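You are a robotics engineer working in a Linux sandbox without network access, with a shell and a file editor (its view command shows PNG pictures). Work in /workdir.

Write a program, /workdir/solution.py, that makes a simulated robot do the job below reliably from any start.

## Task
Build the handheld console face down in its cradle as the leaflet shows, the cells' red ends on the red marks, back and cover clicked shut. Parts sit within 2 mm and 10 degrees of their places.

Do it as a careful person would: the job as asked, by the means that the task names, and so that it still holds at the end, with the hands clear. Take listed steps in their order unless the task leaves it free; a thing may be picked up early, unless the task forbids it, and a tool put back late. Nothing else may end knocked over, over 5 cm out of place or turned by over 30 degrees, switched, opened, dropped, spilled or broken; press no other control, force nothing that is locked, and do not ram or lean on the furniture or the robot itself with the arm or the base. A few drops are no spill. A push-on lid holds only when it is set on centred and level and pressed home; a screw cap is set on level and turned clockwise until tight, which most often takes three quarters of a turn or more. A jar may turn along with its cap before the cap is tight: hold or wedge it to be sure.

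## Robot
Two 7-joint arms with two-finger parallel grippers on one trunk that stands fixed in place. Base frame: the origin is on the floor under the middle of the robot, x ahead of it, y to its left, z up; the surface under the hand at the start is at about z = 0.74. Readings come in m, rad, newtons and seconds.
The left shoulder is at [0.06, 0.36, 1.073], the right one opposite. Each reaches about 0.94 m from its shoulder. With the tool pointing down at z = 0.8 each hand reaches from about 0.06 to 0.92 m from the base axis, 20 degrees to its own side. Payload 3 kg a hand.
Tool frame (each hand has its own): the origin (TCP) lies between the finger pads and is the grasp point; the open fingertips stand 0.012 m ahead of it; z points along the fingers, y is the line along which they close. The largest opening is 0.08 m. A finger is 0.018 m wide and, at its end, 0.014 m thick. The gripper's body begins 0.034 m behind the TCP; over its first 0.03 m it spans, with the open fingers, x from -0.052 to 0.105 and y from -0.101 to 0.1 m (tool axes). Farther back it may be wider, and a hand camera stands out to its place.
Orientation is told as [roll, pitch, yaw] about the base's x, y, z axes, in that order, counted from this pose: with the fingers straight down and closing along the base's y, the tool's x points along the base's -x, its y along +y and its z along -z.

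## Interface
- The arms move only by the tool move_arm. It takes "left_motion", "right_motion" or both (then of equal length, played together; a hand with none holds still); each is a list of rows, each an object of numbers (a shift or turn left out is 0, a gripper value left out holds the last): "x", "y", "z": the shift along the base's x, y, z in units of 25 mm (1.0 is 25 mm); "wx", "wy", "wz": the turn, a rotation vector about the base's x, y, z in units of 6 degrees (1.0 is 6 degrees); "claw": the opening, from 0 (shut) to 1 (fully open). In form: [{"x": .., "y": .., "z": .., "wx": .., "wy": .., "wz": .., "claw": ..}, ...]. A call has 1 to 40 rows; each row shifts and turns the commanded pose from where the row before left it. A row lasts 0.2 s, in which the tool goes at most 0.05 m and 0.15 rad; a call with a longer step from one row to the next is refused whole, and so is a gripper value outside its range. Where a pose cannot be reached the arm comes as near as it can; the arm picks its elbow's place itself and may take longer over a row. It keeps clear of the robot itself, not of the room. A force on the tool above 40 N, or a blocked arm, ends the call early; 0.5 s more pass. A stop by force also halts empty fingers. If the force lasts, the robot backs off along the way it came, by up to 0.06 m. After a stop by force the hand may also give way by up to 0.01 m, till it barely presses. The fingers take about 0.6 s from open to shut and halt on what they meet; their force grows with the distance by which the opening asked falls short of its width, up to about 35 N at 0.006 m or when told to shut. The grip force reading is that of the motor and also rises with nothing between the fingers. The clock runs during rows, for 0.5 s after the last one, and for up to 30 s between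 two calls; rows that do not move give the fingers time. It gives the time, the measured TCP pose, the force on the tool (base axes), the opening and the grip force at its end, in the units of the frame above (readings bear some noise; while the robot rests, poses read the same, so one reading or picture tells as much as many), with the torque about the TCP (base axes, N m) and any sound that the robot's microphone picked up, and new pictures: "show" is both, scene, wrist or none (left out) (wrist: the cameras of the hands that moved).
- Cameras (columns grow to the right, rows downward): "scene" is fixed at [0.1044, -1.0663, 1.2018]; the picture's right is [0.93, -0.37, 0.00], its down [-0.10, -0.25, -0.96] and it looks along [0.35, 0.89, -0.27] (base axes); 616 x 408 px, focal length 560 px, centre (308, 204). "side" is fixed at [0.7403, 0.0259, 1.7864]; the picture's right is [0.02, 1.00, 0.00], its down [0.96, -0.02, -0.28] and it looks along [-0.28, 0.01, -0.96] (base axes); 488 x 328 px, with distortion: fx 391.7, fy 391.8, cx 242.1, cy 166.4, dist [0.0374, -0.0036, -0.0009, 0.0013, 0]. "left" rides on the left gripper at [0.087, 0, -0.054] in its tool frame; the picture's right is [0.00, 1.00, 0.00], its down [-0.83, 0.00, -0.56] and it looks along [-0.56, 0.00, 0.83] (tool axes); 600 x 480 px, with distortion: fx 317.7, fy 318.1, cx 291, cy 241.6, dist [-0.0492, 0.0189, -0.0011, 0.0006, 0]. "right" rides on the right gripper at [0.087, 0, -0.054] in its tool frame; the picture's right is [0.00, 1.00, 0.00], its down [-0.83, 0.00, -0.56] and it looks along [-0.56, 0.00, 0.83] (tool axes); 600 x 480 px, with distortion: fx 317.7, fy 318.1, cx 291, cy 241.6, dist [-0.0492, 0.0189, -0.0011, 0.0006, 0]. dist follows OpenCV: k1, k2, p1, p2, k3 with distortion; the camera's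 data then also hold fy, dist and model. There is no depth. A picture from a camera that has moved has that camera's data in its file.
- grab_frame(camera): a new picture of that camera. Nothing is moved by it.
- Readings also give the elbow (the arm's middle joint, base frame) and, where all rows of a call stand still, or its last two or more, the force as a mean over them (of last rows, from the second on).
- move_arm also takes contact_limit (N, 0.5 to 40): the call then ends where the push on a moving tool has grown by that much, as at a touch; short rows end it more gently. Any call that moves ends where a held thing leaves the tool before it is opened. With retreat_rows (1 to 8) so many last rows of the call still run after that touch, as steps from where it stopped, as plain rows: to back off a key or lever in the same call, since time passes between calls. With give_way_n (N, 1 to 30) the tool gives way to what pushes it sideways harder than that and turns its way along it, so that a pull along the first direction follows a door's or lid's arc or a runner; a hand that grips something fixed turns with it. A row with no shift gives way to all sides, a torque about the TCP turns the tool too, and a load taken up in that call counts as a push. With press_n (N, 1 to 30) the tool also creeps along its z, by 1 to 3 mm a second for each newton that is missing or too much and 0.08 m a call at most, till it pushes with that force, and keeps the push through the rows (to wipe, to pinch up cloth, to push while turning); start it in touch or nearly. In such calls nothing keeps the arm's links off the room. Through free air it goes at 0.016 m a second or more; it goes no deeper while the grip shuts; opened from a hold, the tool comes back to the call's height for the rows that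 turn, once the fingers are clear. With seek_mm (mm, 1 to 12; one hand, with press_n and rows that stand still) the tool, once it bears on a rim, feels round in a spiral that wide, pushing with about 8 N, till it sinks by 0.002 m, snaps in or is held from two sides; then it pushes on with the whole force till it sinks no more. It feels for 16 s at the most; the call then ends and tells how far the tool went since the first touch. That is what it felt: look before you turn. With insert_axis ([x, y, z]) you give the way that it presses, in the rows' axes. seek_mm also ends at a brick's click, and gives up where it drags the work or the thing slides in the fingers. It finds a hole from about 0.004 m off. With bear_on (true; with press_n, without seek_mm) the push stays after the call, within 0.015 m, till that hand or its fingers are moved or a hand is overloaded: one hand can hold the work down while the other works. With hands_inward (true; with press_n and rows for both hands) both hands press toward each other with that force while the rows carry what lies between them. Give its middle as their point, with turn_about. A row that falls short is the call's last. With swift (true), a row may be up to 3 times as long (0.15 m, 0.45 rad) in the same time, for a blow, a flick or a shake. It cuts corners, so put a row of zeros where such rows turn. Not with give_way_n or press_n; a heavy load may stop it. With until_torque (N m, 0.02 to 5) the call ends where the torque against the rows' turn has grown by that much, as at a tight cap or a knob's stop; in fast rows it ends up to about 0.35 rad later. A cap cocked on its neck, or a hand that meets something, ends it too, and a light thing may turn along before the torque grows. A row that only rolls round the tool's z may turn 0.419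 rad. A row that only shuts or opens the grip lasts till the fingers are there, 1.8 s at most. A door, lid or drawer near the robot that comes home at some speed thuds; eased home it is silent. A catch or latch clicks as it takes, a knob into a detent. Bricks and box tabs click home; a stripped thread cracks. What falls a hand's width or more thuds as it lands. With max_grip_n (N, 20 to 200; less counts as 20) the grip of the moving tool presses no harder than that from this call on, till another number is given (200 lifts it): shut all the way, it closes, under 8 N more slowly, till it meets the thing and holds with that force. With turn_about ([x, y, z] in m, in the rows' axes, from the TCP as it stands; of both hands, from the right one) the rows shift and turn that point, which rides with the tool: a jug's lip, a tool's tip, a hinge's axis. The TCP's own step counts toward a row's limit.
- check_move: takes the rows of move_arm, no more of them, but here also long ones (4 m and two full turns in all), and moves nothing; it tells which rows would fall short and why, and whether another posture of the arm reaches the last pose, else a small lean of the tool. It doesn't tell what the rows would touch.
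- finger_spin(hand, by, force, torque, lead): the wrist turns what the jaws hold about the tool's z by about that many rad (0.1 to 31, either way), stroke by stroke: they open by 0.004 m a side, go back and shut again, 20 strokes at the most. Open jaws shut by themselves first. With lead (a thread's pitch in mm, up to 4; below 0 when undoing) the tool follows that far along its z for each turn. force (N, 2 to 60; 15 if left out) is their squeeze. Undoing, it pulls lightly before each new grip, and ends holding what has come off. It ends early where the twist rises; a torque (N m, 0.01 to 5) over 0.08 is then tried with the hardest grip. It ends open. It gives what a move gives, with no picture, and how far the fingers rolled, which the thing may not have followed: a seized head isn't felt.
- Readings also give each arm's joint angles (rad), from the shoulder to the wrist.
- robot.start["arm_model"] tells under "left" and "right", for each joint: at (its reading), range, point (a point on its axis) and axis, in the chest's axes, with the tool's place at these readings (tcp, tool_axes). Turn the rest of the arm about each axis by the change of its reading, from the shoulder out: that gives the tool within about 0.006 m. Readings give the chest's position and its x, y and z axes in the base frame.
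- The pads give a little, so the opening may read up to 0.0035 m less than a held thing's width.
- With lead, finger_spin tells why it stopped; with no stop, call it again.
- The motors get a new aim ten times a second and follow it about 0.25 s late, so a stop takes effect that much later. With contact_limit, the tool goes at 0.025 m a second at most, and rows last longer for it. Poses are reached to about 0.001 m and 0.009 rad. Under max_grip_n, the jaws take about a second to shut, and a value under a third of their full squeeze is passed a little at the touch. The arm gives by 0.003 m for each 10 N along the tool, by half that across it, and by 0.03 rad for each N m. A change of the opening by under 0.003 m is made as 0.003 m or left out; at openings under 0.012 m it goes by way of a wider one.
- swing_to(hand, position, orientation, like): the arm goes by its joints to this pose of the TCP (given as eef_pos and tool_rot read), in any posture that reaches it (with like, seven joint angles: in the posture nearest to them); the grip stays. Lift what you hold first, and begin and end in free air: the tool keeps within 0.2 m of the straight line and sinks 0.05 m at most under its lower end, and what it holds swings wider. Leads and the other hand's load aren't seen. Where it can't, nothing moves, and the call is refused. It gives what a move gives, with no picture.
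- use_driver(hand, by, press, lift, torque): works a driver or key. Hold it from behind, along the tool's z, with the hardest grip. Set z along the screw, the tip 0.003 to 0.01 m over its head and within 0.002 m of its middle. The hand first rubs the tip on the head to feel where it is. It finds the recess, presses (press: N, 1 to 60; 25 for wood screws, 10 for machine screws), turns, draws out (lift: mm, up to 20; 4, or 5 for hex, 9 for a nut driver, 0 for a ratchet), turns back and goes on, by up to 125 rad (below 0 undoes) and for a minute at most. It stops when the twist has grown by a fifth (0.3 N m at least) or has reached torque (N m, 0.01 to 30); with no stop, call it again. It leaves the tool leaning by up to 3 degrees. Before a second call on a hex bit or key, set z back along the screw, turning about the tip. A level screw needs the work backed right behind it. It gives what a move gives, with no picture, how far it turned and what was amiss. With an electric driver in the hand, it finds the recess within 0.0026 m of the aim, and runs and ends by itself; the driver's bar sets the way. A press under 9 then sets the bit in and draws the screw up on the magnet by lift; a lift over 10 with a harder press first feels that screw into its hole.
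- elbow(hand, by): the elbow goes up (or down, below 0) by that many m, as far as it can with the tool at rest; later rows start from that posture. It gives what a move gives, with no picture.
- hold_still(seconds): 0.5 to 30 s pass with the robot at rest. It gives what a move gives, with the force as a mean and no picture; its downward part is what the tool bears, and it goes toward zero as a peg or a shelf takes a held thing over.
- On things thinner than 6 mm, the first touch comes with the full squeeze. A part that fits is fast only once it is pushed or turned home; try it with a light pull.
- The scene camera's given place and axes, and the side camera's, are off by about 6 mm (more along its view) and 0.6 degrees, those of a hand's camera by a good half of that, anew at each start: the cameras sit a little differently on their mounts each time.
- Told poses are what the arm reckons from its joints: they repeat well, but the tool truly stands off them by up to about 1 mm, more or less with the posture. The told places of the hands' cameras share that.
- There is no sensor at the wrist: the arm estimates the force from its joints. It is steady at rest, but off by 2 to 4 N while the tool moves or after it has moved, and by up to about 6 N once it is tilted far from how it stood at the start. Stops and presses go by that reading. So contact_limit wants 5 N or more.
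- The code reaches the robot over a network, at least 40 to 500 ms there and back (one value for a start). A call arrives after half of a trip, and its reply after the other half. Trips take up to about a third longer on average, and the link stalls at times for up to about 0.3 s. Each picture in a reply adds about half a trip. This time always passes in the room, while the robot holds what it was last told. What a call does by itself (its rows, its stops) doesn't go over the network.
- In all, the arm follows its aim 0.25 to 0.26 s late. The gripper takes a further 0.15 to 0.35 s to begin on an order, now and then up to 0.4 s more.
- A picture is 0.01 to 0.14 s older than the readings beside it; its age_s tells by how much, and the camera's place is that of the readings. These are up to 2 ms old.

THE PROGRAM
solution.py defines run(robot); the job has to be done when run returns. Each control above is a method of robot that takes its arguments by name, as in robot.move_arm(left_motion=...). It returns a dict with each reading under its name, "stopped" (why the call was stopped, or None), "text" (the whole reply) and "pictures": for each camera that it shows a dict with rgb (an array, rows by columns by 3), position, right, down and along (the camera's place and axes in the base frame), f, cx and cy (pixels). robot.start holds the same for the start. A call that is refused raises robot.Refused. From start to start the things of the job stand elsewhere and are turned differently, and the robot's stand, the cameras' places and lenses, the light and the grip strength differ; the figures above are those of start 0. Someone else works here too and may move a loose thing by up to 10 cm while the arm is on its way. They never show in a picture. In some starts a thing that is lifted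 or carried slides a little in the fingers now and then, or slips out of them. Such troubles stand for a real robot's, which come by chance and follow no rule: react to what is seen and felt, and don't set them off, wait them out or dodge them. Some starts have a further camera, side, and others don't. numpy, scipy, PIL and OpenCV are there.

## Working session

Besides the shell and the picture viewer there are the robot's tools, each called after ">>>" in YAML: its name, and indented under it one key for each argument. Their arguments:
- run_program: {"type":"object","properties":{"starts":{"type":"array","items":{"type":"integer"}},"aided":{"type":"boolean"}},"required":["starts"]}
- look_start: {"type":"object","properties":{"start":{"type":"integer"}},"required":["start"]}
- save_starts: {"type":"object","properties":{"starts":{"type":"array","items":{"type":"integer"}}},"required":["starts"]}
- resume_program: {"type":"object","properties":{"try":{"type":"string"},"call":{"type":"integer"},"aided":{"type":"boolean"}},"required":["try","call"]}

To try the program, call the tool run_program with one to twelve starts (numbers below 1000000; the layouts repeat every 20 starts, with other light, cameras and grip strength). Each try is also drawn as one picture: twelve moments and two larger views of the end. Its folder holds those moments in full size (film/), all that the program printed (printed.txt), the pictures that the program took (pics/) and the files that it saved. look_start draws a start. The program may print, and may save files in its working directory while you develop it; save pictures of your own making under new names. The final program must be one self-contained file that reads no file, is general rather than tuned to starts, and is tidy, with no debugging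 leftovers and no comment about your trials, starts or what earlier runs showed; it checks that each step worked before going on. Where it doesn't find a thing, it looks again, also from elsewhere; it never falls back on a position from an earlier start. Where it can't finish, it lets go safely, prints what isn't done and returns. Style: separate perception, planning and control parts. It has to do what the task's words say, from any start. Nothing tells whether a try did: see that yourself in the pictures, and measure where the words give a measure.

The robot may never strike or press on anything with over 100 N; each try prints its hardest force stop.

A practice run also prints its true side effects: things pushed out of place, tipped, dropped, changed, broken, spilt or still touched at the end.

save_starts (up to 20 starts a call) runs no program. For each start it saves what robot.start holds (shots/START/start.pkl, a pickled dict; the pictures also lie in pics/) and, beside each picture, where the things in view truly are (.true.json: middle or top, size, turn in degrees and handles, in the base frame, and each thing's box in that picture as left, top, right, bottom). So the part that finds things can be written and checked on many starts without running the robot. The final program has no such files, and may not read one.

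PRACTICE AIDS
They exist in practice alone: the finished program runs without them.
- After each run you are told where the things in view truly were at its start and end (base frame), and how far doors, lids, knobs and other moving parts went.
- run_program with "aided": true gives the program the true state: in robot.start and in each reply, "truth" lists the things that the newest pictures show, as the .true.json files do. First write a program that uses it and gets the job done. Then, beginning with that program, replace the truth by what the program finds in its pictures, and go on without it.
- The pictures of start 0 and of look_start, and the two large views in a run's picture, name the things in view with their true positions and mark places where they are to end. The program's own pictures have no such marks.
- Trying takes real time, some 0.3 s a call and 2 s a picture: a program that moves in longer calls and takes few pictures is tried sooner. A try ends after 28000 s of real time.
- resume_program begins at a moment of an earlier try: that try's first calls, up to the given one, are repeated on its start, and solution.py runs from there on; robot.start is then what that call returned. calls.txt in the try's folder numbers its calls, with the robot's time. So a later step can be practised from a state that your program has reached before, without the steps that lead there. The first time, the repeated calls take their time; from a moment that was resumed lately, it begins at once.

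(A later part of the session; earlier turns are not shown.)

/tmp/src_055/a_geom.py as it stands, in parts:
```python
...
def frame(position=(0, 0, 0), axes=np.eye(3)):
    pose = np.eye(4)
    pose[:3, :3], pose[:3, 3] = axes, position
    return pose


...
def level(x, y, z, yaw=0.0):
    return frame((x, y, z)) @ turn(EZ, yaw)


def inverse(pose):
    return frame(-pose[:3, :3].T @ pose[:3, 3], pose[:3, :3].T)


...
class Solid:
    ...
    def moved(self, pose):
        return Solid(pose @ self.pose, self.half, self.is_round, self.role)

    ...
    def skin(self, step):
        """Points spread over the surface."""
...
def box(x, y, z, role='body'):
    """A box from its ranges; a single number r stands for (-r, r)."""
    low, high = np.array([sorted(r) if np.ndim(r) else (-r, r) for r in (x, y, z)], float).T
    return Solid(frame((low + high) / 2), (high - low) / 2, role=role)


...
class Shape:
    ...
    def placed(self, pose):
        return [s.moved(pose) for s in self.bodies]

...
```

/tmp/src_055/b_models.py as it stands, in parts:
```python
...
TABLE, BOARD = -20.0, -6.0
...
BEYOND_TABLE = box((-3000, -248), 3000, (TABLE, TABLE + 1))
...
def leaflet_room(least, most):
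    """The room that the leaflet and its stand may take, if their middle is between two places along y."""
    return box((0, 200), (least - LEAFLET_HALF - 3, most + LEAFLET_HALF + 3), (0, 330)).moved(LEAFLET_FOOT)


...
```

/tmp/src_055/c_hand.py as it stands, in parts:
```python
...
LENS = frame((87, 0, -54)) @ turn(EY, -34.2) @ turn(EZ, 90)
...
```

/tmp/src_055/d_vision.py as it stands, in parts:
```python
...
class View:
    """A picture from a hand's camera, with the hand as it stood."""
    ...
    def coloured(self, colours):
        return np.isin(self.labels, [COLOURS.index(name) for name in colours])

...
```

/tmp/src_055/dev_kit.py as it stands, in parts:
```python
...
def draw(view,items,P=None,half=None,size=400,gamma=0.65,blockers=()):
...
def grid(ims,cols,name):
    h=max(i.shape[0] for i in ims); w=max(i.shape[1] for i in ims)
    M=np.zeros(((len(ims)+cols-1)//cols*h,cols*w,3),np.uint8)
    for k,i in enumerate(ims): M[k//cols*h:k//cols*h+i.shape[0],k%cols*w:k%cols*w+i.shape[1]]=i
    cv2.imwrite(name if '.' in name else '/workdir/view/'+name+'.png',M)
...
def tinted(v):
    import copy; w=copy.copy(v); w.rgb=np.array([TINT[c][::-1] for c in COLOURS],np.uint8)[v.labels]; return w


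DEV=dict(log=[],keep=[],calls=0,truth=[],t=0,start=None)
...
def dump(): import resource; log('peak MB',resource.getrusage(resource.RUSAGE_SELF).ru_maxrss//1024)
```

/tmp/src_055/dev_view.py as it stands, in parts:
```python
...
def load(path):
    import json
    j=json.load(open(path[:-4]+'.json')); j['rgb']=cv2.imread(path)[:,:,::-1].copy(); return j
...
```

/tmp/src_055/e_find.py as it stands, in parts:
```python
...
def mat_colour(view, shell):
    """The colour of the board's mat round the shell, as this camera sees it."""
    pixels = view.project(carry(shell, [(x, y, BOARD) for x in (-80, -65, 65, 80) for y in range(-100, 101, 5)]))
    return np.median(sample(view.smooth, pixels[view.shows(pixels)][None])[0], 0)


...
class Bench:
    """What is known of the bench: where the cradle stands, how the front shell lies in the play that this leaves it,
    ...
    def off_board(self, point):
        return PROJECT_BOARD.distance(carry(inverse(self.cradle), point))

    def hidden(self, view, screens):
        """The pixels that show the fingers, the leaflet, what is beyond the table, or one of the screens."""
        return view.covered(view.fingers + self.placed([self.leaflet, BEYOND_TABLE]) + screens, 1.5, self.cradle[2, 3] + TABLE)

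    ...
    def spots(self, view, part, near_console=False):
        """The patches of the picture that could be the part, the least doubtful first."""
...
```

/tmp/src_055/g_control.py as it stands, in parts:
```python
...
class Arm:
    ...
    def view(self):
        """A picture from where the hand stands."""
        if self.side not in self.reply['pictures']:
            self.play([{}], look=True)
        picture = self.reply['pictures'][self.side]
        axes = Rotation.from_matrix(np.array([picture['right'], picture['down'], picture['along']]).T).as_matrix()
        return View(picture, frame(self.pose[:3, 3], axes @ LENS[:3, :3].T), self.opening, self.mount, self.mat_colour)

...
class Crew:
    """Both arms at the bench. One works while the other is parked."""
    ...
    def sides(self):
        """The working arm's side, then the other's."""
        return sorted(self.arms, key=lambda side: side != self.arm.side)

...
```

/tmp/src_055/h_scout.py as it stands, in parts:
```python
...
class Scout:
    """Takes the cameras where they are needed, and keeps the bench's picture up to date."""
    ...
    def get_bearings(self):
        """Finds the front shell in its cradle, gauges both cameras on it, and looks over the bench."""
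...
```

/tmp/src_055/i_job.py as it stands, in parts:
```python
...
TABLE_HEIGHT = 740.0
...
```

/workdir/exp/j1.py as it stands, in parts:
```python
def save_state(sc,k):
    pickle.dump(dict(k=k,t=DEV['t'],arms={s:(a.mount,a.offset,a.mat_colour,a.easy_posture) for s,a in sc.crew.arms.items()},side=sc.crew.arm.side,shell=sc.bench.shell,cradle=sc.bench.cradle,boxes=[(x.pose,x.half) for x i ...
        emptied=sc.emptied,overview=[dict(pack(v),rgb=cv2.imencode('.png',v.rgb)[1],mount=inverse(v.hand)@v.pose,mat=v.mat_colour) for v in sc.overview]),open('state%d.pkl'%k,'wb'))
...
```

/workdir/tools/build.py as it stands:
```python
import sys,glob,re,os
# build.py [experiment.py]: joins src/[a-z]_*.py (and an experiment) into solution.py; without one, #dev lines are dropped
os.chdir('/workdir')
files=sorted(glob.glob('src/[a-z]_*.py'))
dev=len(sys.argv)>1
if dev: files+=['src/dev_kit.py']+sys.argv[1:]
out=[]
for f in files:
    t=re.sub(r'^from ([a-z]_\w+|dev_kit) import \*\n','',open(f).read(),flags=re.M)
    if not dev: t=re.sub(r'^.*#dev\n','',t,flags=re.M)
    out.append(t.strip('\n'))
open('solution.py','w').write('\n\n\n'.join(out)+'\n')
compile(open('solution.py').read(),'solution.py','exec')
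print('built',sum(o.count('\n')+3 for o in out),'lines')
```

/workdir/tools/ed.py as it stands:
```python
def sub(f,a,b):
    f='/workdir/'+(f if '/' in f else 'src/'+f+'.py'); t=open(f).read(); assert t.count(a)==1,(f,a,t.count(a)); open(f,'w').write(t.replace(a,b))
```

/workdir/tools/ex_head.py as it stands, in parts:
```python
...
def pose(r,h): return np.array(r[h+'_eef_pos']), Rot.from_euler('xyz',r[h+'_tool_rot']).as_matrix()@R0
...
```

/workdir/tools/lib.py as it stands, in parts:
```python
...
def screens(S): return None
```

```bash
cd /workdir/tools; cat > e63.py <<'E'
from ed import sub
sub('e_find','''            if compact and on_table and sides.max() < 260:
                self.boxes.append(box(*sides / 2, (-6, np.clip(0.6 * sides.min(), 12, 28) - 6)).moved(pose))
''','''            propped = self.off_board(box(*sides / 2, 0).moved(pose).skin(1000)).min() < 0
            height = np.clip(0.6 * sides.min(), 12, 28) + (BOARD - TABLE) * propped
            if compact and on_table and sides.max() < 260:
                self.boxes.append(box(*sides / 2, (-6, height - 6)).moved(pose))
''')
sub('e_find','''        """The pixels that show the fingers, the leaflet, what is beyond the table, or one of the screens."""
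        return view.covered(view.fingers + self.placed([self.leaflet, BEYOND_TABLE]) + screens, 1.5, self.cradle[2, 3] + TABLE)
''','''        """The pixels that show the fingers, the leaflet, what is beyond the table, or one of the screens.

        What has rolled to the leaflet's foot shows where its colours are not those of the paper.
        """
        def covered(solids):
            return view.covered(solids, 1.5, self.cradle[2, 3] + TABLE)

        above_foot = self.leaflet.moved(frame(45 * self.leaflet.pose[:3, 2]))
        paper = covered(self.placed([self.leaflet])) & view.coloured(['white', 'grey', 'yellow', 'tan', 'orange'])
        return paper | covered(view.fingers + self.placed([above_foot, BEYOND_TABLE]) + screens)
''')
E
PYTHONPATH=. python3 e63.py; cat > x10.py <<'E'
from w4 import *
import json,os
d='/workdir/runs/055_start168'
def jview(n,mat=None):
    f=glob.glob(d+'/pics/%d_*.json'%n)[0]; j=json.load(open(f)); j['rgb']=cv2.imread(f[:-4]+'png')[:,:,::-1].copy()
    cam=frame(1000*np.array(j['position']),Rotation.from_matrix(np.array([j['right'],j['down'],j['along']]).T).as_matrix())
    return View(j,cam@inverse(LENS),80,LENS,mat)
B=Bench(level(637,41,760)); B.seated=list(KIT.values())[:13]; B.leaflet=leaflet_room(-10,10); part=KIT['far cell']; ims=[]
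mat=mat_colour(jview(618),B.shell); print(mat)
for n in (641,609,650,618,710,649,683,619):
    v=jview(n,mat); S=B.spots(v,part); print(n,[(round(s.doubt,2),s.middle.round(0),s.cut.mean().round(1)) for s in S[:3]])
    w=tinted(v); w.rgb=w.rgb.copy(); w.rgb[B.hidden(v,[])]//=3
    for s in S: cv2.polylines(w.rgb,[s.outline],True,(255,0,255),1)
    ims.append(draw(w,[],(766,176,759),70,330,1))
grid(ims,4,'kv')
E
python3 x10.py
```

```text
[ 93.37 109.86 121.06]
641 [(np.float64(1.03), array([774., 182., 750.]), np.float64(0.7)), (np.float64(1.49), array([681.,  87., 764.]), np.float64(0.4)), (np.float64(1.5), array([681.,  -7., 764.]), np.float64(0.4))]
609 [(np.float64(1.2), array([779., 186., 750.]), np.float64(0.9)), (np.float64(1.54), array([ 707., -139.,  764.]), np.float64(0.3))]
650 [(np.float64(1.02), array([770., 166., 750.]), np.float64(0.9)), (np.float64(1.1), array([582., 512., 750.]), np.float64(0.0)), (np.float64(2.21), array([596., 549., 750.]), np.float64(0.6))]
618 [(np.float64(0.77), array([770., 177., 750.]), np.float64(0.8)), (np.float64(2.05), array([681.,  92., 764.]), np.float64(0.9))]
710 [(np.float64(0.67), array([771., 178., 750.]), np.float64(0.9))]
649 [(np.float64(0.68), array([770., 177., 750.]), np.float64(0.8)), (np.float64(1.42), array([681.,  85., 764.]), np.float64(0.7)), (np.float64(1.47), array([681.,  -8., 764.]), np.float64(0.6))]
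683 [(np.float64(0.67), array([771., 178., 750.]), np.float64(0.8))]
619 [(np.float64(1.13), array([770., 172., 750.]), np.float64(0.7)), (np.float64(1.61), array([576., 517., 750.]), np.float64(0.2)), (np.float64(2.93), array([990., 383., 750.]), np.float64(0.2))]
```

View /workdir/view/kv.png

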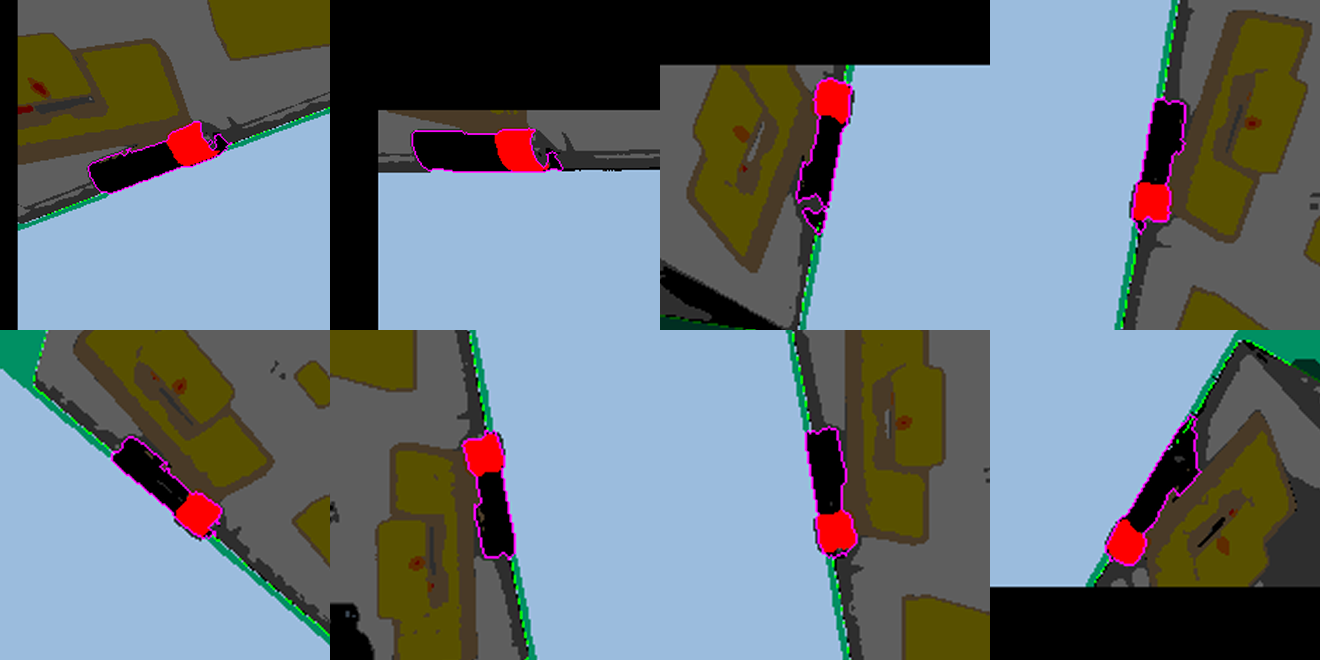

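```bash
cd /workdir; cat > exp/j2.py <<'E'
def run(robot):
    crew=Crew(robot,TABLE_HEIGHT); sc=Scout(crew); DEV['bench']=crew.bench
    sc.get_bearings(); save_state(sc,13)
E
echo "RESUME=None; UPTO=15" > exp/cfg.py; python3 tools/build.py exp/cfg.py exp/j1.py exp/j2.py
```

```text
built 2335 lines
```

>>> run_program:
  starts: [168]
  aided: true

```text
start 168: the program ran to its end; ended at 131 s after 39 calls; force stops 0; side effects: none; picture: runs/056_start168/film.png
truly, at the start (base frame, m): cross key middle [0.443, -0.073, 0.751], turned -87.0 degrees; round key middle [0.565, 0.132, 0.759], turned -105.0 degrees; round key middle [0.528, -0.02, 0.759], turned 158.0 degrees; start key strip middle [0.48, -0.331, 0.744], turned -41.0 degrees; shoulder key middle [0.428, 0.137, 0.745], turned -82.0 degrees; shoulder key middle [0.585, -0.18, 0.759], turned -172.0 degrees; rubber pad middle [0.622, -0.139, 0.764], turned -90.0 degrees; rubber pad middle [0.622, -0.239, 0.764], turned -90.0 degrees; screen module middle [0.707, -0.149, 0.764], turned -90.0 degrees; loudspeaker middle [0.72, -0.296, 0.758], turned 81.0 degrees; circuit board middle [0.592, 0.271, 0.767], turned -90.0 degrees; back shell middle [0.706, 0.362, 0.765], turned 104.0 degrees; penlight cell middle [0.496, 0.216, 0.766], turned -90.0 degrees; penlight cell middle [0.496, 0.126, 0.766], turned -90.0 degrees; cell cover middle [0.579, 0.41, 0.759], turned -7.0 degrees; phono plug middle [0.599, -0.435, 0.746], turned -90.0 degrees
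truly, at the end (base frame, m): cross key middle [0.443, -0.073, 0.751], turned -87.0 degrees; round key middle [0.565, 0.132, 0.759], turned -105.0 degrees; round key middle [0.528, -0.02, 0.759], turned 158.0 degrees; start key strip middle [0.48, -0.331, 0.744], turned -41.0 degrees; shoulder key middle [0.428, 0.137, 0.745], turned -82.0 degrees; shoulder key middle [0.585, -0.18, 0.759], turned -172.0 degrees; rubber pad middle [0.622, -0.139, 0.764], turned -90.0 degrees; rubber pad middle [0.622, -0.239, 0.764], turned -90.0 degrees; screen module middle [0.707, -0.149, 0.764], turned -90.0 degrees; loudspeaker middle [0.72, -0.296, 0.758], turned 81.0 degrees; circuit board middle [0.592, 0.271, 0.767], turned -90.0 degrees; back shell middle [0.706, 0.362, 0.765], turned 104.0 degrees; penlight cell middle [0.496, 0.216, 0.766], turned -90.0 degrees; penlight cell middle [0.496, 0.126, 0.766], turned -90.0 degrees; cell cover middle [0.579, 0.41, 0.759], turned -7.0 degrees; patch lead middle [0.505, 0.533, 0.743]
```

```bash
cd /workdir && ls runs | tail -30 && ls exp && cat exp/j1.py && cat exp/cfg.py && diff -r /tmp/src_055 src
```

```text
053_start150
053_start151
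053_start155
053_start157
053_start161
054_start108
054_start129
054_start130
054_start132
054_start141
054_start144
054_start155
054_start161
054_start162
054_start163
054_start88
054_start99
055_start164
055_start165
055_start166
055_start167
055_start168
055_start169
055_start170
055_start171
055_start172
055_start173
055_start174
055_start175
056_start168
cfg.py
common.py
d1.py
drop.py
e1.py
e2.py
e3.py
e4.py
fs.py
fs1.py
fs2.py
j1.py
j2.py
x1.py
x11.py
x12.py
def save_state(sc,k):
    pickle.dump(dict(k=k,t=DEV['t'],arms={s:(a.mount,a.offset,a.mat_colour,a.easy_posture) for s,a in sc.crew.arms.items()},side=sc.crew.arm.side,shell=sc.bench.shell,cradle=sc.bench.cradle,boxes=[(x.pose,x.half) for x in sc.bench.boxes],
        emptied=sc.emptied,overview=[dict(pack(v),rgb=cv2.imencode('.png',v.rgb)[1],mount=inverse(v.hand)@v.pose,mat=v.mat_colour) for v in sc.overview]),open('state%d.pkl'%k,'wb'))
def load_state(sc,f,parts):
    D=pickle.load(open(f,'rb'))
    for s,(m,o,c,*e) in D['arms'].items():
        a=sc.crew.arms[s]; a.mount,a.mat_colour=m,c; a.correct(o); a.easy_posture=e[0] if e else dict(left=[0.14,-0.164,0.099,2.197,0.017,1.107,0.23],right=[0.365,-0.089,0.091,2.36,0.01,0.869,0.447])[s]
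    sc.crew.arm=sc.crew.arms[D['side']]; sc.bench.shell=D['shell']; sc.bench.cradle=D.get('cradle',D['shell']); sc.bench.boxes=[Solid(p,h) for p,h in D['boxes']]; sc.bench.seated+=parts[:D['k']]; sc.emptied=D['emptied']
    sc.overview=[unpack(dict(v,rgb=cv2.imdecode(v['rgb'],1)),v['mount'],v['mat']) for v in D['overview']]; sc.bench.leaflet=find_leaflet(sc.overview,sc.bench.cradle)
real_run=run
def run(robot):
    import traceback
    try:
        if not RESUME: real_run(robot)
        else:
            crew=Crew(robot,TABLE_HEIGHT); sc=Scout(crew); bench=DEV['bench']=crew.bench; parts=kit(); load_state(sc,RESUME,parts)
            for k in range(len(bench.seated),UPTO):
                log(parts[k].name.upper()); save_state(sc,k)
                crew.persist(Fitter(sc,parts[k]).step,24,'seat'); bench.seated.append(parts[k])
            crew.stand_clear()
    except Exception: log(traceback.format_exc()); print('CRASH',traceback.format_exc()[-300:])
    dump(); print(len(DEV['bench'].seated),'parts, t',DEV['t'],'setbacks',sum('SETBACK' in l for l in DEV['log']))
RESUME=None; UPTO=15
diff -r /tmp/src_055/e_find.py src/e_find.py
162,163c162,171
<         """The pixels that show the fingers, the leaflet, what is beyond the table, or one of the screens."""
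<         return view.covered(view.fingers + self.placed([self.leaflet, BEYOND_TABLE]) + screens, 1.5, self.cradle[2, 3] + TABLE)
---
>         """The pixels that show the fingers, the leaflet, what is beyond the table, or one of the screens.
> 
>         What has rolled to the leaflet's foot shows where its colours are not those of the paper.
>         """
>         def covered(solids):
>             return view.covered(solids, 1.5, self.cradle[2, 3] + TABLE)
> 
>         above_foot = self.leaflet.moved(frame(45 * self.leaflet.pose[:3, 2]))
>         paper = covered(self.placed([self.leaflet])) & view.coloured(['white', 'grey', 'yellow', 'tan', 'orange'])
>         return paper | covered(view.fingers + self.placed([above_foot, BEYOND_TABLE]) + screens)
265a274,275
>             propped = self.off_board(box(*sides / 2, 0).moved(pose).skin(1000)).min() < 0
>             height = np.clip(0.6 * sides.min(), 12, 28) + (BOARD - TABLE) * propped
267c277
<                 self.boxes.append(box(*sides / 2, (-6, np.clip(0.6 * sides.min(), 12, 28) - 6)).moved(pose))
---
>                 self.boxes.append(box(*sides / 2, (-6, height - 6)).moved(pose))
```

```bash
cd /workdir && cat runs/055_start168/printed.txt | tail -30; sed -n 535,575p runs/055_start168/calls.txt | cut -c1-220; cat exp/j2.py
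```

```text
Trying to seat the cross key: the fingers met something on their way down.
Trying to seat the far cell: the part slipped out of the fingers.
Stopped: the far cell was not found. Not fitted: far cell, cover.
535 1303.9 s move_arm
536 1306.5 s move_arm
537 1309.8 s move_arm
538 1311.1 s check_move
539 1317.3 s move_arm
540 1318.6 s move_arm
541 1321.6 s move_arm
542 1322.8 s move_arm
543 1324.5 s move_arm
544 1325.4 s move_arm
545 1327.3 s move_arm
546 1328.9 s move_arm
547 1330.5 s move_arm
548 1331.9 s move_arm
549 1334.9 s move_arm
550 1337.4 s move_arm
551 1341.3 s move_arm
552 1344.0 s move_arm
553 1347.3 s move_arm
554 1351.6 s move_arm
555 1356.2 s move_arm
556 1358.7 s move_arm
557 1362.5 s move_arm
558 1367.4 s move_arm
559 1369.6 s move_arm
560 1371.9 s move_arm
561 1374.1 s move_arm
562 1377.4 s move_arm
563 1381.2 s move_arm
564 1383.8 s move_arm
565 1386.1 s move_arm
566 1388.1 s move_arm
567 1393.9 s move_arm
568 1396.5 s move_arm
569 1399.1 s move_arm
570 1401.7 s move_arm
571 1405.1 s move_arm
572 1408.4 s move_arm
573 1410.6 s move_arm
574 1418.3 s move_arm
575 1420.5 s move_arm
def run(robot):
    crew=Crew(robot,TABLE_HEIGHT); sc=Scout(crew); DEV['bench']=crew.bench
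    sc.get_bearings(); save_state(sc,13)
```

```bash
cd /workdir && ls runs/055_start168/pics | tail -80 | tr '\n' ' '; cat src/i_job.py
```

```text
673_left.json 673_left.png 674_left.json 674_left.png 675_left.json 675_left.png 676_left.json 676_left.png 677_left.json 677_left.png 678_left.json 678_left.png 679_left.json 679_left.png 680_left.json 680_left.png 681_left.json 681_left.png 682_left.json 682_left.png 683_left.json 683_left.png 684_left.json 684_left.png 686_left.json 686_left.png 688_right.json 688_right.png 689_right.json 689_right.png 690_right.json 690_right.png 691_right.json 691_right.png 692_right.json 692_right.png 693_right.json 693_right.png 694_right.json 694_right.png 695_right.json 695_right.png 696_right.json 696_right.png 697_right.json 697_right.png 698_right.json 698_right.png 699_right.json 699_right.png 701_left.json 701_left.png 702_left.json 702_left.png 703_left.json 703_left.png 704_left.json 704_left.png 705_left.json 705_left.png 706_left.json 706_left.png 707_left.json 707_left.png 709_left.json 709_left.png 710_left.json 710_left.png 711_left.json 711_left.png 712_left.json 712_left.png 715_right.json 715_right.png 717_right.json 717_right.png 719_right.json 719_right.png 720_right.json 720_right.png from h_scout import *

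# ======================================================================
# Control: the job.
# ======================================================================

TABLE_HEIGHT = 740.0


class Fitter:
    """Gets one part into its seat. `place` and `expected` tell where and how it should be lying."""

    def __init__(self, scout, part):
        self.scout, self.crew, self.bench, self.part = scout, scout.crew, scout.bench, part
        self.place = self.expected = None
        self.moves = self.presses = 0
        self.clicked, self.failed, self.tilts, self.dragged_to = False, [], [], []

    def step(self):
        """Looks where the part is and does the next thing that it needs; tells whether it needs no more."""
        pose = self.look()
        self.expect(pose)
        lodges = self.part.lodges
        if self.is_seated(pose):
            return True
        if self.is_over_seat(pose, 5, 10, 50) and self.moves and (self.presses < 2 or self.clicked):
            self.press(pose, home=lodges and self.is_over_seat(pose, 2, 1.2 * lodges + 1.6, 9))
            return False
        transfer = self.plan(pose)
        if transfer:
            self.carry_out(pose, transfer)
        else:
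            self.drag(pose)
        return False

    def expect(self, pose):
        self.place, self.expected = carry(pose, self.part.middle), pose

    def look(self):
        """The part's pose. If it was put into its seat, or fell near that, it is sought there first."""
        put_in = self.expected is not None and self.is_over_seat(self.expected, 3, 10, 15)
        fell_near = self.expected is None and self.moves and apart(self.place, carry(self.bench.shell, self.part.seat[:3, 3])) < 25
        pose = self.scout.look_at_seat(self.part, 0.3 if put_in else 0.43) if put_in or fell_near else None
        if pose is None:
            pose = self.scout.find(self.part, self.place, self.expected, self.moves > 0, bool(self.failed))
        return pose

    def is_over_seat(self, pose, across, height, angle):
        """Whether the part at this pose is within so much of its seat."""
        seat = self.bench.shell @ self.part.seat
        x, y, z = carry(pose, self.part.middle) - carry(seat, self.part.middle)
        return np.hypot(x, y) < across and -3 < z < height and self.part.angle_between(seat, pose) < angle

    def is_seated(self, pose):
        """A click tells better than a picture that a part is right down; so does a press on one that seemed proud."""
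        if self.part.lodges:
            return self.clicked and self.is_over_seat(pose, 2, 1.4 if self.presses < 2 else 3, 9)
        return self.is_over_seat(pose, 1.8, 1.4 if self.presses else 0.9, 8)

    def plan(self, pose):
        """The best transfer that the arm can follow, or None."""
        bench, part = self.bench, self.part
        leeway, lean = 1.5 + 2 * max(0, self.moves - 1), 30 if self.moves and part.shape.radius > 30 else 5

        def places():
            return free_places(bench, SHOULDER, self.place, part.shape.radius)

        rounds = [(bench.boxes, 2.5 + min(2, len(self.failed)), False), (bench.boxes, 1.0, False),
                  (bench.boxes, 0.8, True), ([], 1.0, False), ([], 0.3, True)]
        for boxes, margin, rescue in rounds[2 * (len(self.failed) % 3 == 2):]:
            planner = Planner(bench, part, pose, self.crew.arm.side, boxes, margin, self.failed, self.tilts)
            transfers = planner.rescues(places()[0]) if rescue else planner.transfers(places, leeway, lean)
            for transfer in (t for t in islice(transfers, 20) if not is_obstructed(bench, part, t)):
                arm = self.crew.use(transfer.side)
                take, put = pose @ transfer.grasp, bench.shell @ transfer.goal @ transfer.grasp
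                over = [shifted(hand, 40 * EZ) for hand in (take, put)]
                if arm.can_follow([over[0], take, *over, shifted(put, transfer.drop * EZ)]):
                    log('  plan', 'SEAT' if transfer.seats else 'rescue' if rescue else 'restage', arm.side, 'w', round(transfer.hold.width, 1), 'open', round(transfer.opening, 1), 'lean %.0f>%.0f' % (tilt_of(take @ DOWN), tilt_of(put @ DOWN)), 'yaw %.0f>%.0f' % (yaw_of(take @ DOWN), yaw_of(put @ DOWN)), 'drop %.1f' % transfer.drop, 'tcp', transfer.grasp[:3, 3].round(1), 'noboxes' * (boxes is not self.bench.boxes), 'tight' * (margin < 2))  #dev
                    return transfer
                log('  cannot follow', arm.side)  #dev
        return None

    def carry_out(self, pose, transfer):
        part, lying = self.part, self.part.shape.placed(pose)
        if transfer.seats:
            views = self.scout.close_pair(shifted(self.bench.shell @ transfer.goal @ transfer.grasp, transfer.drop * EZ), lying)
            keep('shell', part=part.name, views=views)  #dev
            if not self.bench.follow_shell(views, lying) and not self.bench.on_console(self.place):
                raise Setback('the console is not seen in its cradle')
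        else:
            self.scout.look_down(carry(self.bench.shell @ transfer.goal, part.middle), 160 + part.shape.radius, lying)
            if is_obstructed(self.bench, part, transfer):
                raise Setback('the place is taken')
        self.crew.use(transfer.side)
        self.failed.append(pose @ transfer.grasp)
        pose, held = self.take(pose, transfer)
        self.failed = []
        try:
            held, first_seen = self.lift(transfer.hold, held)
            self.put(transfer, held, first_seen)
        except Setback:
            self.put_back(pose, transfer.hold, held)
            raise

    def take(self, pose, transfer):
        """Closes the fingers on the part; gives the pose in which it lay and its pose in the hand."""
        arm, part, hold = self.crew.arm, self.part, transfer.hold
        views = self.scout.close_pair(pose @ transfer.grasp, part.shape.placed(pose))
        before = pose  #dev
        pose, support = pose_beside(views, part, pose, self.bench.blockers(self.place, part.shape.radius))
        log('   refined', tw(before, pose), '%.2f' % support); keep('pair', part=part.name, views=views, pose=pose, before=before)  #dev
        if support < 0.22:
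            self.expected = None
            raise Setback('the part is not where it was')
        hand = pose @ transfer.grasp
        self.descend(hand, transfer.opening)
        held = shifted(inverse(transfer.grasp), carry(inverse(arm.pose), hand[:3, 3]) * (1, 0, 1))
        arm.grip(hold.closing, max_grip_n=GRIP_FORCE)
        log('   gripped %.1f of %.1f' % (arm.opening, hold.width), arm.reply[arm.side + '_gripper_force'])  #dev
        if not -4.5 < arm.opening - hold.width < 1.5:
            arm.let_go(max(transfer.opening, arm.opening + 4))
            raise Setback('the fingers did not close on the part')
        self.scout.emptied.append(self.place)
        self.moves, self.presses, self.clicked = self.moves + 1, 0, False
        return pose, held

    def descend(self, hand, opening):
        """Lowers the fingers round the part. If their tips are to graze the bench, the last stretch is crept."""
        arm = self.crew.arm
        grazes = self.part.soft and carry(hand, TIP * EZ)[2] < self.bench.ground(self.place) + 0.5
        landing = shifted(hand, 2 * grazes * EZ)
        arm.move(shifted(hand, (arm.aim[2, 3] - hand[2, 3]) * EZ), opening=opening, rest=4)
        if not arm.move(landing, step=2, contact_limit=TOUCH_FORCE):
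            raise Setback('the fingers met something on their way down')
        arm.settle(landing, np.zeros(3), (0.9, 0.35))
        if grazes:
            arm.move(hand, step=0.35, contact_limit=TOUCH_FORCE)

    def route_with(self, held, end):
        return self.crew.route(self.crew.arm.aim, end, self.crew.arm.opening, carry(held, self.part.skin[::3]))

    def carry_along(self, hold, route, step):
        arrived = self.crew.arm.move(*route, step=step, look=True)
        if self.crew.arm.has_lost(hold.width):
            raise Setback('the part slipped out of the fingers')
        if not arrived:
            raise Setback('the part did not get where it should')

    def lift(self, hold, held):
        """Lifts the part; gives its pose in the hand, and how that looks to the check for sliding."""
        arm = self.crew.arm
        self.carry_along(hold, [shifted(arm.aim, 18 * EZ)], 6)
        view = arm.view()
        seen, support = as_gripped(view, self.part, hold, held)
        log('   lifted', tw(held, seen), '%.2f' % support, '%.1f' % arm.opening); keep('lifted', part=self.part.name, views=[view], pose=view.hand @ seen, held=held)  #dev
        held = seen if support > 0.1 else held
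        return held, as_carried(view, self.part, hold, held)[0]

    def check_hold(self, hold, held, first_seen):
        view = self.crew.arm.view()
        seen, support = as_carried(view, self.part, hold, held)
        log('   hover', tw(first_seen, seen), '%.2f' % support, '%.1f' % self.crew.arm.opening); keep('hover', part=self.part.name, views=[view], pose=view.hand @ seen, held=held)  #dev
        if support < 0.1 or shift_of(self.part, first_seen, seen) > 0.87 or shift_of(self.part, held, seen) > 1.4:
            raise Setback('the part has slid in the fingers')

    def put(self, transfer, held, first_seen):
        """Brings the held part to its goal and lets go of it."""
        arm, part, hold, goal = self.crew.arm, self.part, transfer.hold, self.bench.shell @ transfer.goal
        site, hand, lodges = Site(self.bench.fixed(), goal[:3, 3]), goal @ inverse(held), transfer.seats * part.lodges
        drop = max(lodges, 1.5 * bool(lodges) - release_room(site, hand, hold))
        entry = max(drop, 0.3 - site.fine.room(carry(goal, part.skin)))
        self.carry_along(hold, self.route_with(held, shifted(hand, (entry + 5) * EZ)), 25)
        if transfer.seats:
            self.check_hold(hold, held, first_seen)
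            arm.settle(shifted(hand, entry * EZ), held[:3, 3], (0.25, 0.4))
            self.check_hold(hold, held, first_seen)
        if entry > drop + 0.5 or not transfer.seats:
            arm.move(shifted(hand, drop * EZ), step=1.5, contact_limit=TOUCH_FORCE)
        log('   down', tw(hand, arm.pose), arm.force, 'entry %.1f drop %.1f' % (entry, drop))  #dev
        if transfer.seats and arm.pose[2, 3] > hand[2, 3] + drop + 2:
            raise Setback('the part did not go in')
        self.expect(goal)
        self.tilts.append(tilt_of(self.part.upright(goal)))
        arm.let_go(released(hold))

    def put_back(self, pose, hold, held):
        """Sets the part down where it lay, or on the board if that was in the console; or notes where it fell."""
        arm, part = self.crew.arm, self.part
        if not arm.has_lost(hold.width):
            if self.bench.on_console(pose[:3, 3]):
                pose = set_on(part, pose, free_places(self.bench, [arm.side], self.place, part.shape.radius)[0])
            hand = pose @ inverse(held)
            if not arm.move(*self.route_with(held, shifted(hand, 14 * EZ)), step=25) and not arm.has_lost(hold.width):
                arm.move(*self.route_with(held, shifted(hand, 14 * EZ)), step=25)
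        if arm.has_lost(hold.width):
            x, y, _ = place = carry(arm.pose @ held, part.middle)
            self.place, self.expected = np.array([x, y, self.bench.ground(place) + part.middle[2]]), None
        else:
            arm.move(shifted(arm.aim, (hand[2, 3] - arm.aim[2, 3]) * EZ), step=1.5, contact_limit=TOUCH_FORCE)
            self.expect(arm.pose @ held)
            arm.let_go(released(hold))

    def touch(self, pose, hand, depth):
        """Lowers shut fingertips on the part, at most so far under the hand's pose; gives the force read in free air."""
        arm, top = self.crew.arm, carry(pose, self.part.shape.hull)[:, 2].max()
        self.crew.go(shifted(hand, (top + 16 + TIP - hand[2, 3]) * EZ), self.part.shape.placed(pose))
        arm.grip(0)
        arm.rise(-10, step=3)
        free = arm.force[2]
        arm.move(shifted(hand, -depth * EZ), step=1.5, contact_limit=TOUCH_FORCE)
        log('   touched', tw(hand, arm.pose)[:3], arm.force)  #dev
        return free

    def draw_along(self, shift):
        """Moves the touched part by the friction of the fingertips."""
        arm = self.crew.arm
        if arm.reply['stopped']:
            arm.bear_down(1.3)
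        log('   drawing', shift, arm.force)  #dev
        arm.move(shifted(arm.aim, shift), step=2, contact_limit=2 * TOUCH_FORCE)
        log('   drawn', arm.force)  #dev

    def drag(self, pose):
        """Draws a part that the fingers cannot get round towards more room."""
        shifts = [shift for shift in open_ways(self.bench, self.part, pose)
                  if all(apart(self.place + shift, place) > 6 for place in self.dragged_to)]
        self.failed = []
        for side, hand, shift in islice(draggings(self.bench, self.part, pose, shifts), 10):
            if self.crew.use(side).can_follow([shifted(hand, 40 * EZ), hand, shifted(hand, shift)]):
                log('  plan DRAG', side, shift, 'lean %.0f' % tilt_of(hand @ DOWN))  #dev
                self.dragged_to.append(self.place + shift)
                self.touch(pose, hand, 2)
                self.draw_along(shift)
                self.crew.arm.rise(30)
                self.expect(shifted(pose, shift))
                self.moves, self.presses = self.moves + 1, 0
                return
        raise Setback('the fingers cannot get at the part')

    def press(self, pose, home):
        """Touches the part down, drawing it over its seat if it stays up. To get it home, pushes till it clicks."""
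        part, seat = self.part, self.bench.shell @ self.part.seat
        side, hand, room = pressing(self.bench, part, self.crew.sides())
        arm = self.crew.use(side)
        self.presses += 1
        clicks, push = arm.clicks, 0.0
        free = self.touch(pose, hand, min(room, 1.5))
        if home or arm.clicks > clicks:
            for _ in range(9):
                push = arm.bear_down(min(2.5, 0.3 * (HARDEST_PRESS - push))) - free
                log('   pressed %.1f' % push, tw(hand, arm.pose)[:3], arm.force)  #dev
                if push > (12 if self.clicked or arm.clicks > clicks else HARDEST_PRESS - 3):
                    break
        elif arm.pose[2, 3] > hand[2, 3] + 1.2:
            self.draw_along((carry(seat, part.crown * EZ) - carry(pose, part.crown * EZ)) * (1, 1, 0))
        self.clicked |= arm.clicks > clicks
        arm.rise(30)
        self.expect(seat)


def run(robot):
    crew, parts = Crew(robot, TABLE_HEIGHT), kit()
    scout, seated = Scout(crew), crew.bench.seated
    try:
        DEV['bench'] = crew.bench  #dev
        crew.persist(scout.get_bearings, 3, 'find the bench')
        for part in parts:
            log(part.name.upper()); save_state(scout, len(seated))  #dev
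            crew.persist(Fitter(scout, part).step, 30, f'seat the {part.name}')
            seated.append(part)
        print('The console is built.')
    except DeadEnd as dead_end:
        print(f'Stopped: {dead_end}. Not fitted: {", ".join(part.name for part in parts[len(seated):])}.')
    crew.stand_clear()
```

```bash
cd /workdir && cat src/h_scout.py
```

```text
from g_control import *

# ======================================================================
# Control: looking round the bench.
# ======================================================================


def apart(a, b):
    return np.linalg.norm((a - b)[:2])


class Scout:
    """Takes the cameras where they are needed, and keeps the bench's picture up to date."""

    def __init__(self, crew):
        self.crew, self.bench = crew, crew.bench
        self.overview, self.emptied = [], []

    def get_bearings(self):
        """Finds the front shell in its cradle, gauges both cameras on it, and looks over the bench."""
        height = self.bench.cradle[2, 3]
        for side, x, y in (('right', 620, 0), ('left', 620, 120), ('right', 620, -160), ('left', 520, 0)):
            self.crew.use(side)
            likeness, shell = spot_shell(self.crew.view_from(looking(np.array([x, y, height]), 400, 0, 12)), height)
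            if likeness > 0.5:
                self.bench.cradle = self.bench.shell = shell
                self.bench.cradle = self.bench.shell = self.gauge('right')
                error = (self.gauge('left') - self.bench.cradle)[:3, 3]
                log('left off by', error)  #dev
                self.crew.arm.correct(-error)
                self.survey()
                return True
        raise Setback('the front shell was not found')

    def gauge(self, side):
        """Measures how an arm's camera is mounted, and gives the shell's pose as that arm reckons it."""
        arm = self.crew.use(side)
        for distance in (175, 195, 160):
            poses = viewpoints(side, self.crew.site(), arm.aim, carry(self.bench.cradle, 5 * EZ), distance, 6, 0.4)
            views = [self.crew.view_from(pose) for pose in poses]
            shell, arm.mount, support = shell_and_mount(views, self.bench.cradle, LENS)
            if support > 0.3:
                arm.mat_colour = mat_colour(views[0], shell)
                error = self.feel_board(self.clear_place([side])) - BOARD - shell[2, 3]
                log(side, 'shell', shell[:3, 3], round(yaw_of(shell), 2), 'support %.2f' % support, 'touch-vision %.2f' % error, tw(LENS, arm.mount))  #dev
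                shell, arm.mount = calibrate(views, FRONT_SHELL, shifted(shell, error * EZ), shifted(arm.mount, -error * EZ),
                                             (3, 3, 2, 2), 0.01)
                log('   then', shell[:3, 3], tw(LENS, arm.mount))  #dev
                return shell
        raise Setback('the front shell could not be measured')

    def feel_board(self, place):
        """The height of the board at a place, felt with shut fingertips."""
        arm = self.crew.arm
        hand = hand_pose(place + TIP * EZ)
        hand = hand @ turn(EZ, swing(arm.side, hand) / 2)
        self.crew.go(shifted(hand, 55 * EZ))
        arm.grip(0)
        arm.move(shifted(hand, 4 * EZ), step=8, rest=3)
        free = arm.force[2]
        arm.move(shifted(hand, -1 * EZ), step=0.35, gain=0)
        pressed = any(arm.bear_down(2) > free + 4 for _ in range(3))
        height = arm.pose[2, 3] - TIP
        log('   touch', round(height, 2), round(free, 1), arm.force)  #dev
        arm.move(shifted(hand, 55 * EZ), step=15)
        if not pressed:
            raise Setback('the board was not felt')
        return height

    def look_down(self, place, distance, screens=()):
        """A picture of a place from above, or None if no arm can take one."""
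        for pose in self.crew.viewpoints(place, distance, 1):
            view = self.crew.view_from(pose)
            self.bench.note(view, screens)
            return view
        return None

    def clear_place(self, sides):
        """A place on the board with nothing round it."""
        side = self.crew.arm.side
        for room in (40, 40, 35, 30, 25, 25):
            place = free_places(self.bench, sides, self.bench.cradle[:3, 3])[0]
            if self.look_down(place, 190) and all(solid.distance(place + 3 * EZ) > room for solid in self.bench.boxes):
                self.crew.use(side)
                return place
        raise Setback('the board has no free place')

    def survey(self):
        """Looks over the whole bench from above."""
        self.overview, self.emptied = [], []
        for side in self.crew.sides():
            arm = self.crew.use(side)
            for x, y in ((-130, 100), (60, 100), (60, 300), (-130, 300)):
                target = carry(self.bench.cradle, (x, y * np.sign(SHOULDER[side][1]), BOARD))
                for pose in viewpoints(side, self.crew.site(), arm.aim, target, 290, 1):
                    self.overview.append(self.crew.view_from(pose))
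        self.bench.leaflet = find_leaflet(self.overview, self.bench.cradle)
        log('  leaflet', self.bench.leaflet.pose[1, 3], self.bench.leaflet.half[1])  #dev
        for view in self.overview:
            self.bench.note(view)
        keep('survey', views=self.overview)  #dev

    def leads(self, part):
        """The places where the last survey showed something like the part, the likeliest first."""
        places = []
        for spot in sorted(sum((self.bench.spots(view, part) for view in self.overview), []), key=lambda s: s.doubt):
            if spot.doubt < 1.5 and all(apart(spot.middle, place) > 20 for place in places + self.emptied):
                places.append(spot.middle)
        return places[:4]

    def find(self, part, place, expected, strayed, wary):
        """The part's pose. It is sought at its likely place first, then ever more closely all over the bench.

        A part that may have strayed is sought in the console too, where less of it shows. A wary search takes more pictures.
        """
        for count, least in ((3 + 2 * wary, 0.45), (5, 0.4), (6, 0.3), (6, 0.2)):
            mistaken = []
            places = [place] * (place is not None) + [carry(self.bench.shell, 12 * EZ)] * strayed + self.leads(part)
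            for number, there in enumerate(places):
                sighting = self.examine(part, there, None if number else expected, count, mistaken, strayed)
                if sighting and sighting.support + 0.1 * sighting.worth + 0.11 * self.bench.on_console(sighting.pose[:3, 3]) > least:
                    return self.bench.rested(part, sighting.pose)
            self.survey()
            strayed = True
        raise DeadEnd(f'the {part.name} was not found')

    def home_in(self, part, place, near_console, mistaken):
        """A picture from over what looks most like the part near a place, and its spot in it; or None."""
        for _ in range(3):
            top = self.look_down(place, 160 + part.shape.radius)
            spots = [spot for spot in (self.bench.spots(top, part, near_console) if top else [])
                     if spot.doubt < 1.3 + 0.5 * near_console and all(apart(spot.middle, other) > 12 for other in mistaken)]
            spots = [spot for spot in spots if apart(spot.middle, place) < 140]
            if not spots:
                log('  nothing at', place - self.bench.cradle[:3, 3]); keep('nothing', part=part.name, near=near_console, place=place, views=[top] if top else [])  #dev
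                return None
            spot = min(spots, key=lambda s: s.doubt + apart(s.middle, place) / 200)
            step, place = apart(spot.middle, place), spot.middle
            if step < 25:
                break
        return top, spot

    def examine(self, part, place, expected, count, mistaken, strayed):
        """The best sighting, from so many sides, of what looks most like the part near a place; or None."""
        radius = part.shape.radius
        near_console = strayed and self.bench.off_console(place) < radius + 15
        found = self.home_in(part, place, near_console, mistaken)
        if not found:
            return None
        top, spot = found
        place, arm = spot.middle, self.crew.arm
        mistaken.append(place)
        poses = self.crew.viewpoints(place, 110 + radius, count + near_console)
        views, spots = ([top], [spot]) if self.crew.arm is arm else ([], [])
        for pose in poses[len(views):]:
            views.append(self.crew.view_from(pose))
            spots.append(self.bench.spot_at(views[-1], part, place, near_console))
        if not any(spots):
            log('  lost from sight at', place - self.bench.cradle[:3, 3]); keep('lost', part=part.name, views=views, place=place, near=near_console)  #dev
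            return None
        sighting = locate(views, spots, part, place, self.bench.blockers(place, radius), expected, near_console)[0]
        self.bench.note(top, part.shape.placed(sighting.pose))
        log('  seen', self.crew.arm.side, carry(inverse(self.bench.shell), sighting.pose[:3, 3]).round(1), 'tilt %.0f doubt %.2f sup %.2f worth %.2f n%d' % (tilt_of(sighting.pose), spot.doubt, sighting.support, sighting.worth, len(views)), off_truth(part, sighting.pose)); keep('seen', part=part.name, views=views, pose=sighting.pose, near=near_console, place=place, expected=expected)  #dev
        return sighting

    def close_pair(self, hand, solids=()):
        """Two pictures taken with the hand turned as at this pose, the second from just over it."""
        site, side = self.crew.site(solids), self.crew.arm.side

        def lifted(pose):
            return shifted(pose, max(0, 4 - site.headroom(pose)) * EZ)

        near = lifted(hand)
        options = [lifted(near @ frame(step)) for step in ((-55, 0, -15), (-30, 0, -40), (0, 0, -60), (20, 0, -30))]
        far = next((pose for pose in options if in_reach(side, pose) and gap_between(pose, near)[0] < 90), near)
        return [self.crew.view_from(far, solids), self.crew.view_from(near, solids)]

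    def look_at_seat(self, part, least):
        """The pose of the part if it shows in or just over its seat with at least so much support, or else None."""
        seat = self.bench.shell @ part.seat
        poses = self.crew.viewpoints(carry(seat, part.size[2] * EZ), 115 + part.shape.radius, 3)
        views = [self.crew.view_from(pose, part.shape.placed(shifted(seat, 15 * EZ))) for pose in poses]
        self.bench.follow_shell(views, part.shape.placed(seat))
        seat = self.bench.shell @ part.seat
        _, support, pose = sighting_near(views, part, seat, self.bench.blockers(seat[:3, 3], part.shape.radius))
        keep('check', part=part.name, views=views, pose=pose, shell=self.bench.shell); error = inverse(seat) @ pose  #dev
        log('  CHECK', (carry(error, part.middle) - part.middle).round(2), tw(np.eye(4), error)[3:].round(1), '%.2f' % support, 'col %.2f' % colours_shown(views[0], part, pose), off_truth(part, seat))  #dev
        marked = not part.marks or marks_shown(views, part, pose) > 0.3
        return pose if support > least and marked and colours_shown(views[0], part, pose) > 0.55 else None
```

```bash
cd /workdir && python3 - <<'E'
import pickle
D=pickle.load(open('runs/056_start168/state13.pkl','rb')); print(D['side'], D['k'])
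E
echo "RESUME='/workdir/runs/056_start168/state13.pkl'; UPTO=15" > exp/cfg.py; python3 tools/build.py exp/cfg.py exp/j1.py; wc -l solution.py; ls runs/055_start168/pics | grep -E '^(54|55|56)[0-9]_' | grep png | tr '\n' ' '; grep -n "def use" -A22 src/g_control.py
```

```text
right 13
built 2330 lines
2328 solution.py
540_left.png 541_left.png 543_left.png 554_left.png 555_left.png 556_left.png 557_left.png 558_left.png 559_left.png 561_left.png 562_left.png 563_left.png 564_left.png 569_left.png 157:    def use(self, side):
158-        if side != self.arm.side:
159-            self.park()
160-            self.arm = self.arms[side]
161-        return self.arm
162-
163-    def sides(self):
164-        """The working arm's side, then the other's."""
165-        return sorted(self.arms, key=lambda side: side != self.arm.side)
166-
167-    def persist(self, step, tries, goal):
168-        """Repeats a step till it tells that it is done. After a setback the hand rises clear."""
169-        reason = 'it did not come right'
170-        for _ in range(tries):
171-            try:
172-                if step():
173-                    return
174-            except Setback as setback:
175-                log('  SETBACK', setback)  #dev
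176-                print(f'Trying to {goal}: {setback}.')
177-                reason = setback
178-                self.arm.rise(20)
179-        raise DeadEnd(f'could not {goal}: {reason}')
```

```bash
cd /workdir && python3 - <<'E'
import pickle
f='runs/056_start168/state13.pkl'
D=pickle.load(open(f,'rb')); D['side']='left'; pickle.dump(D,open('/workdir/runs/056_start168/state13L.pkl','wb'))
E
echo "RESUME='/workdir/runs/056_start168/state13L.pkl'; UPTO=15" > exp/cfg.py; python3 tools/build.py exp/cfg.py exp/j1.py
```

```text
built 2330 lines
```

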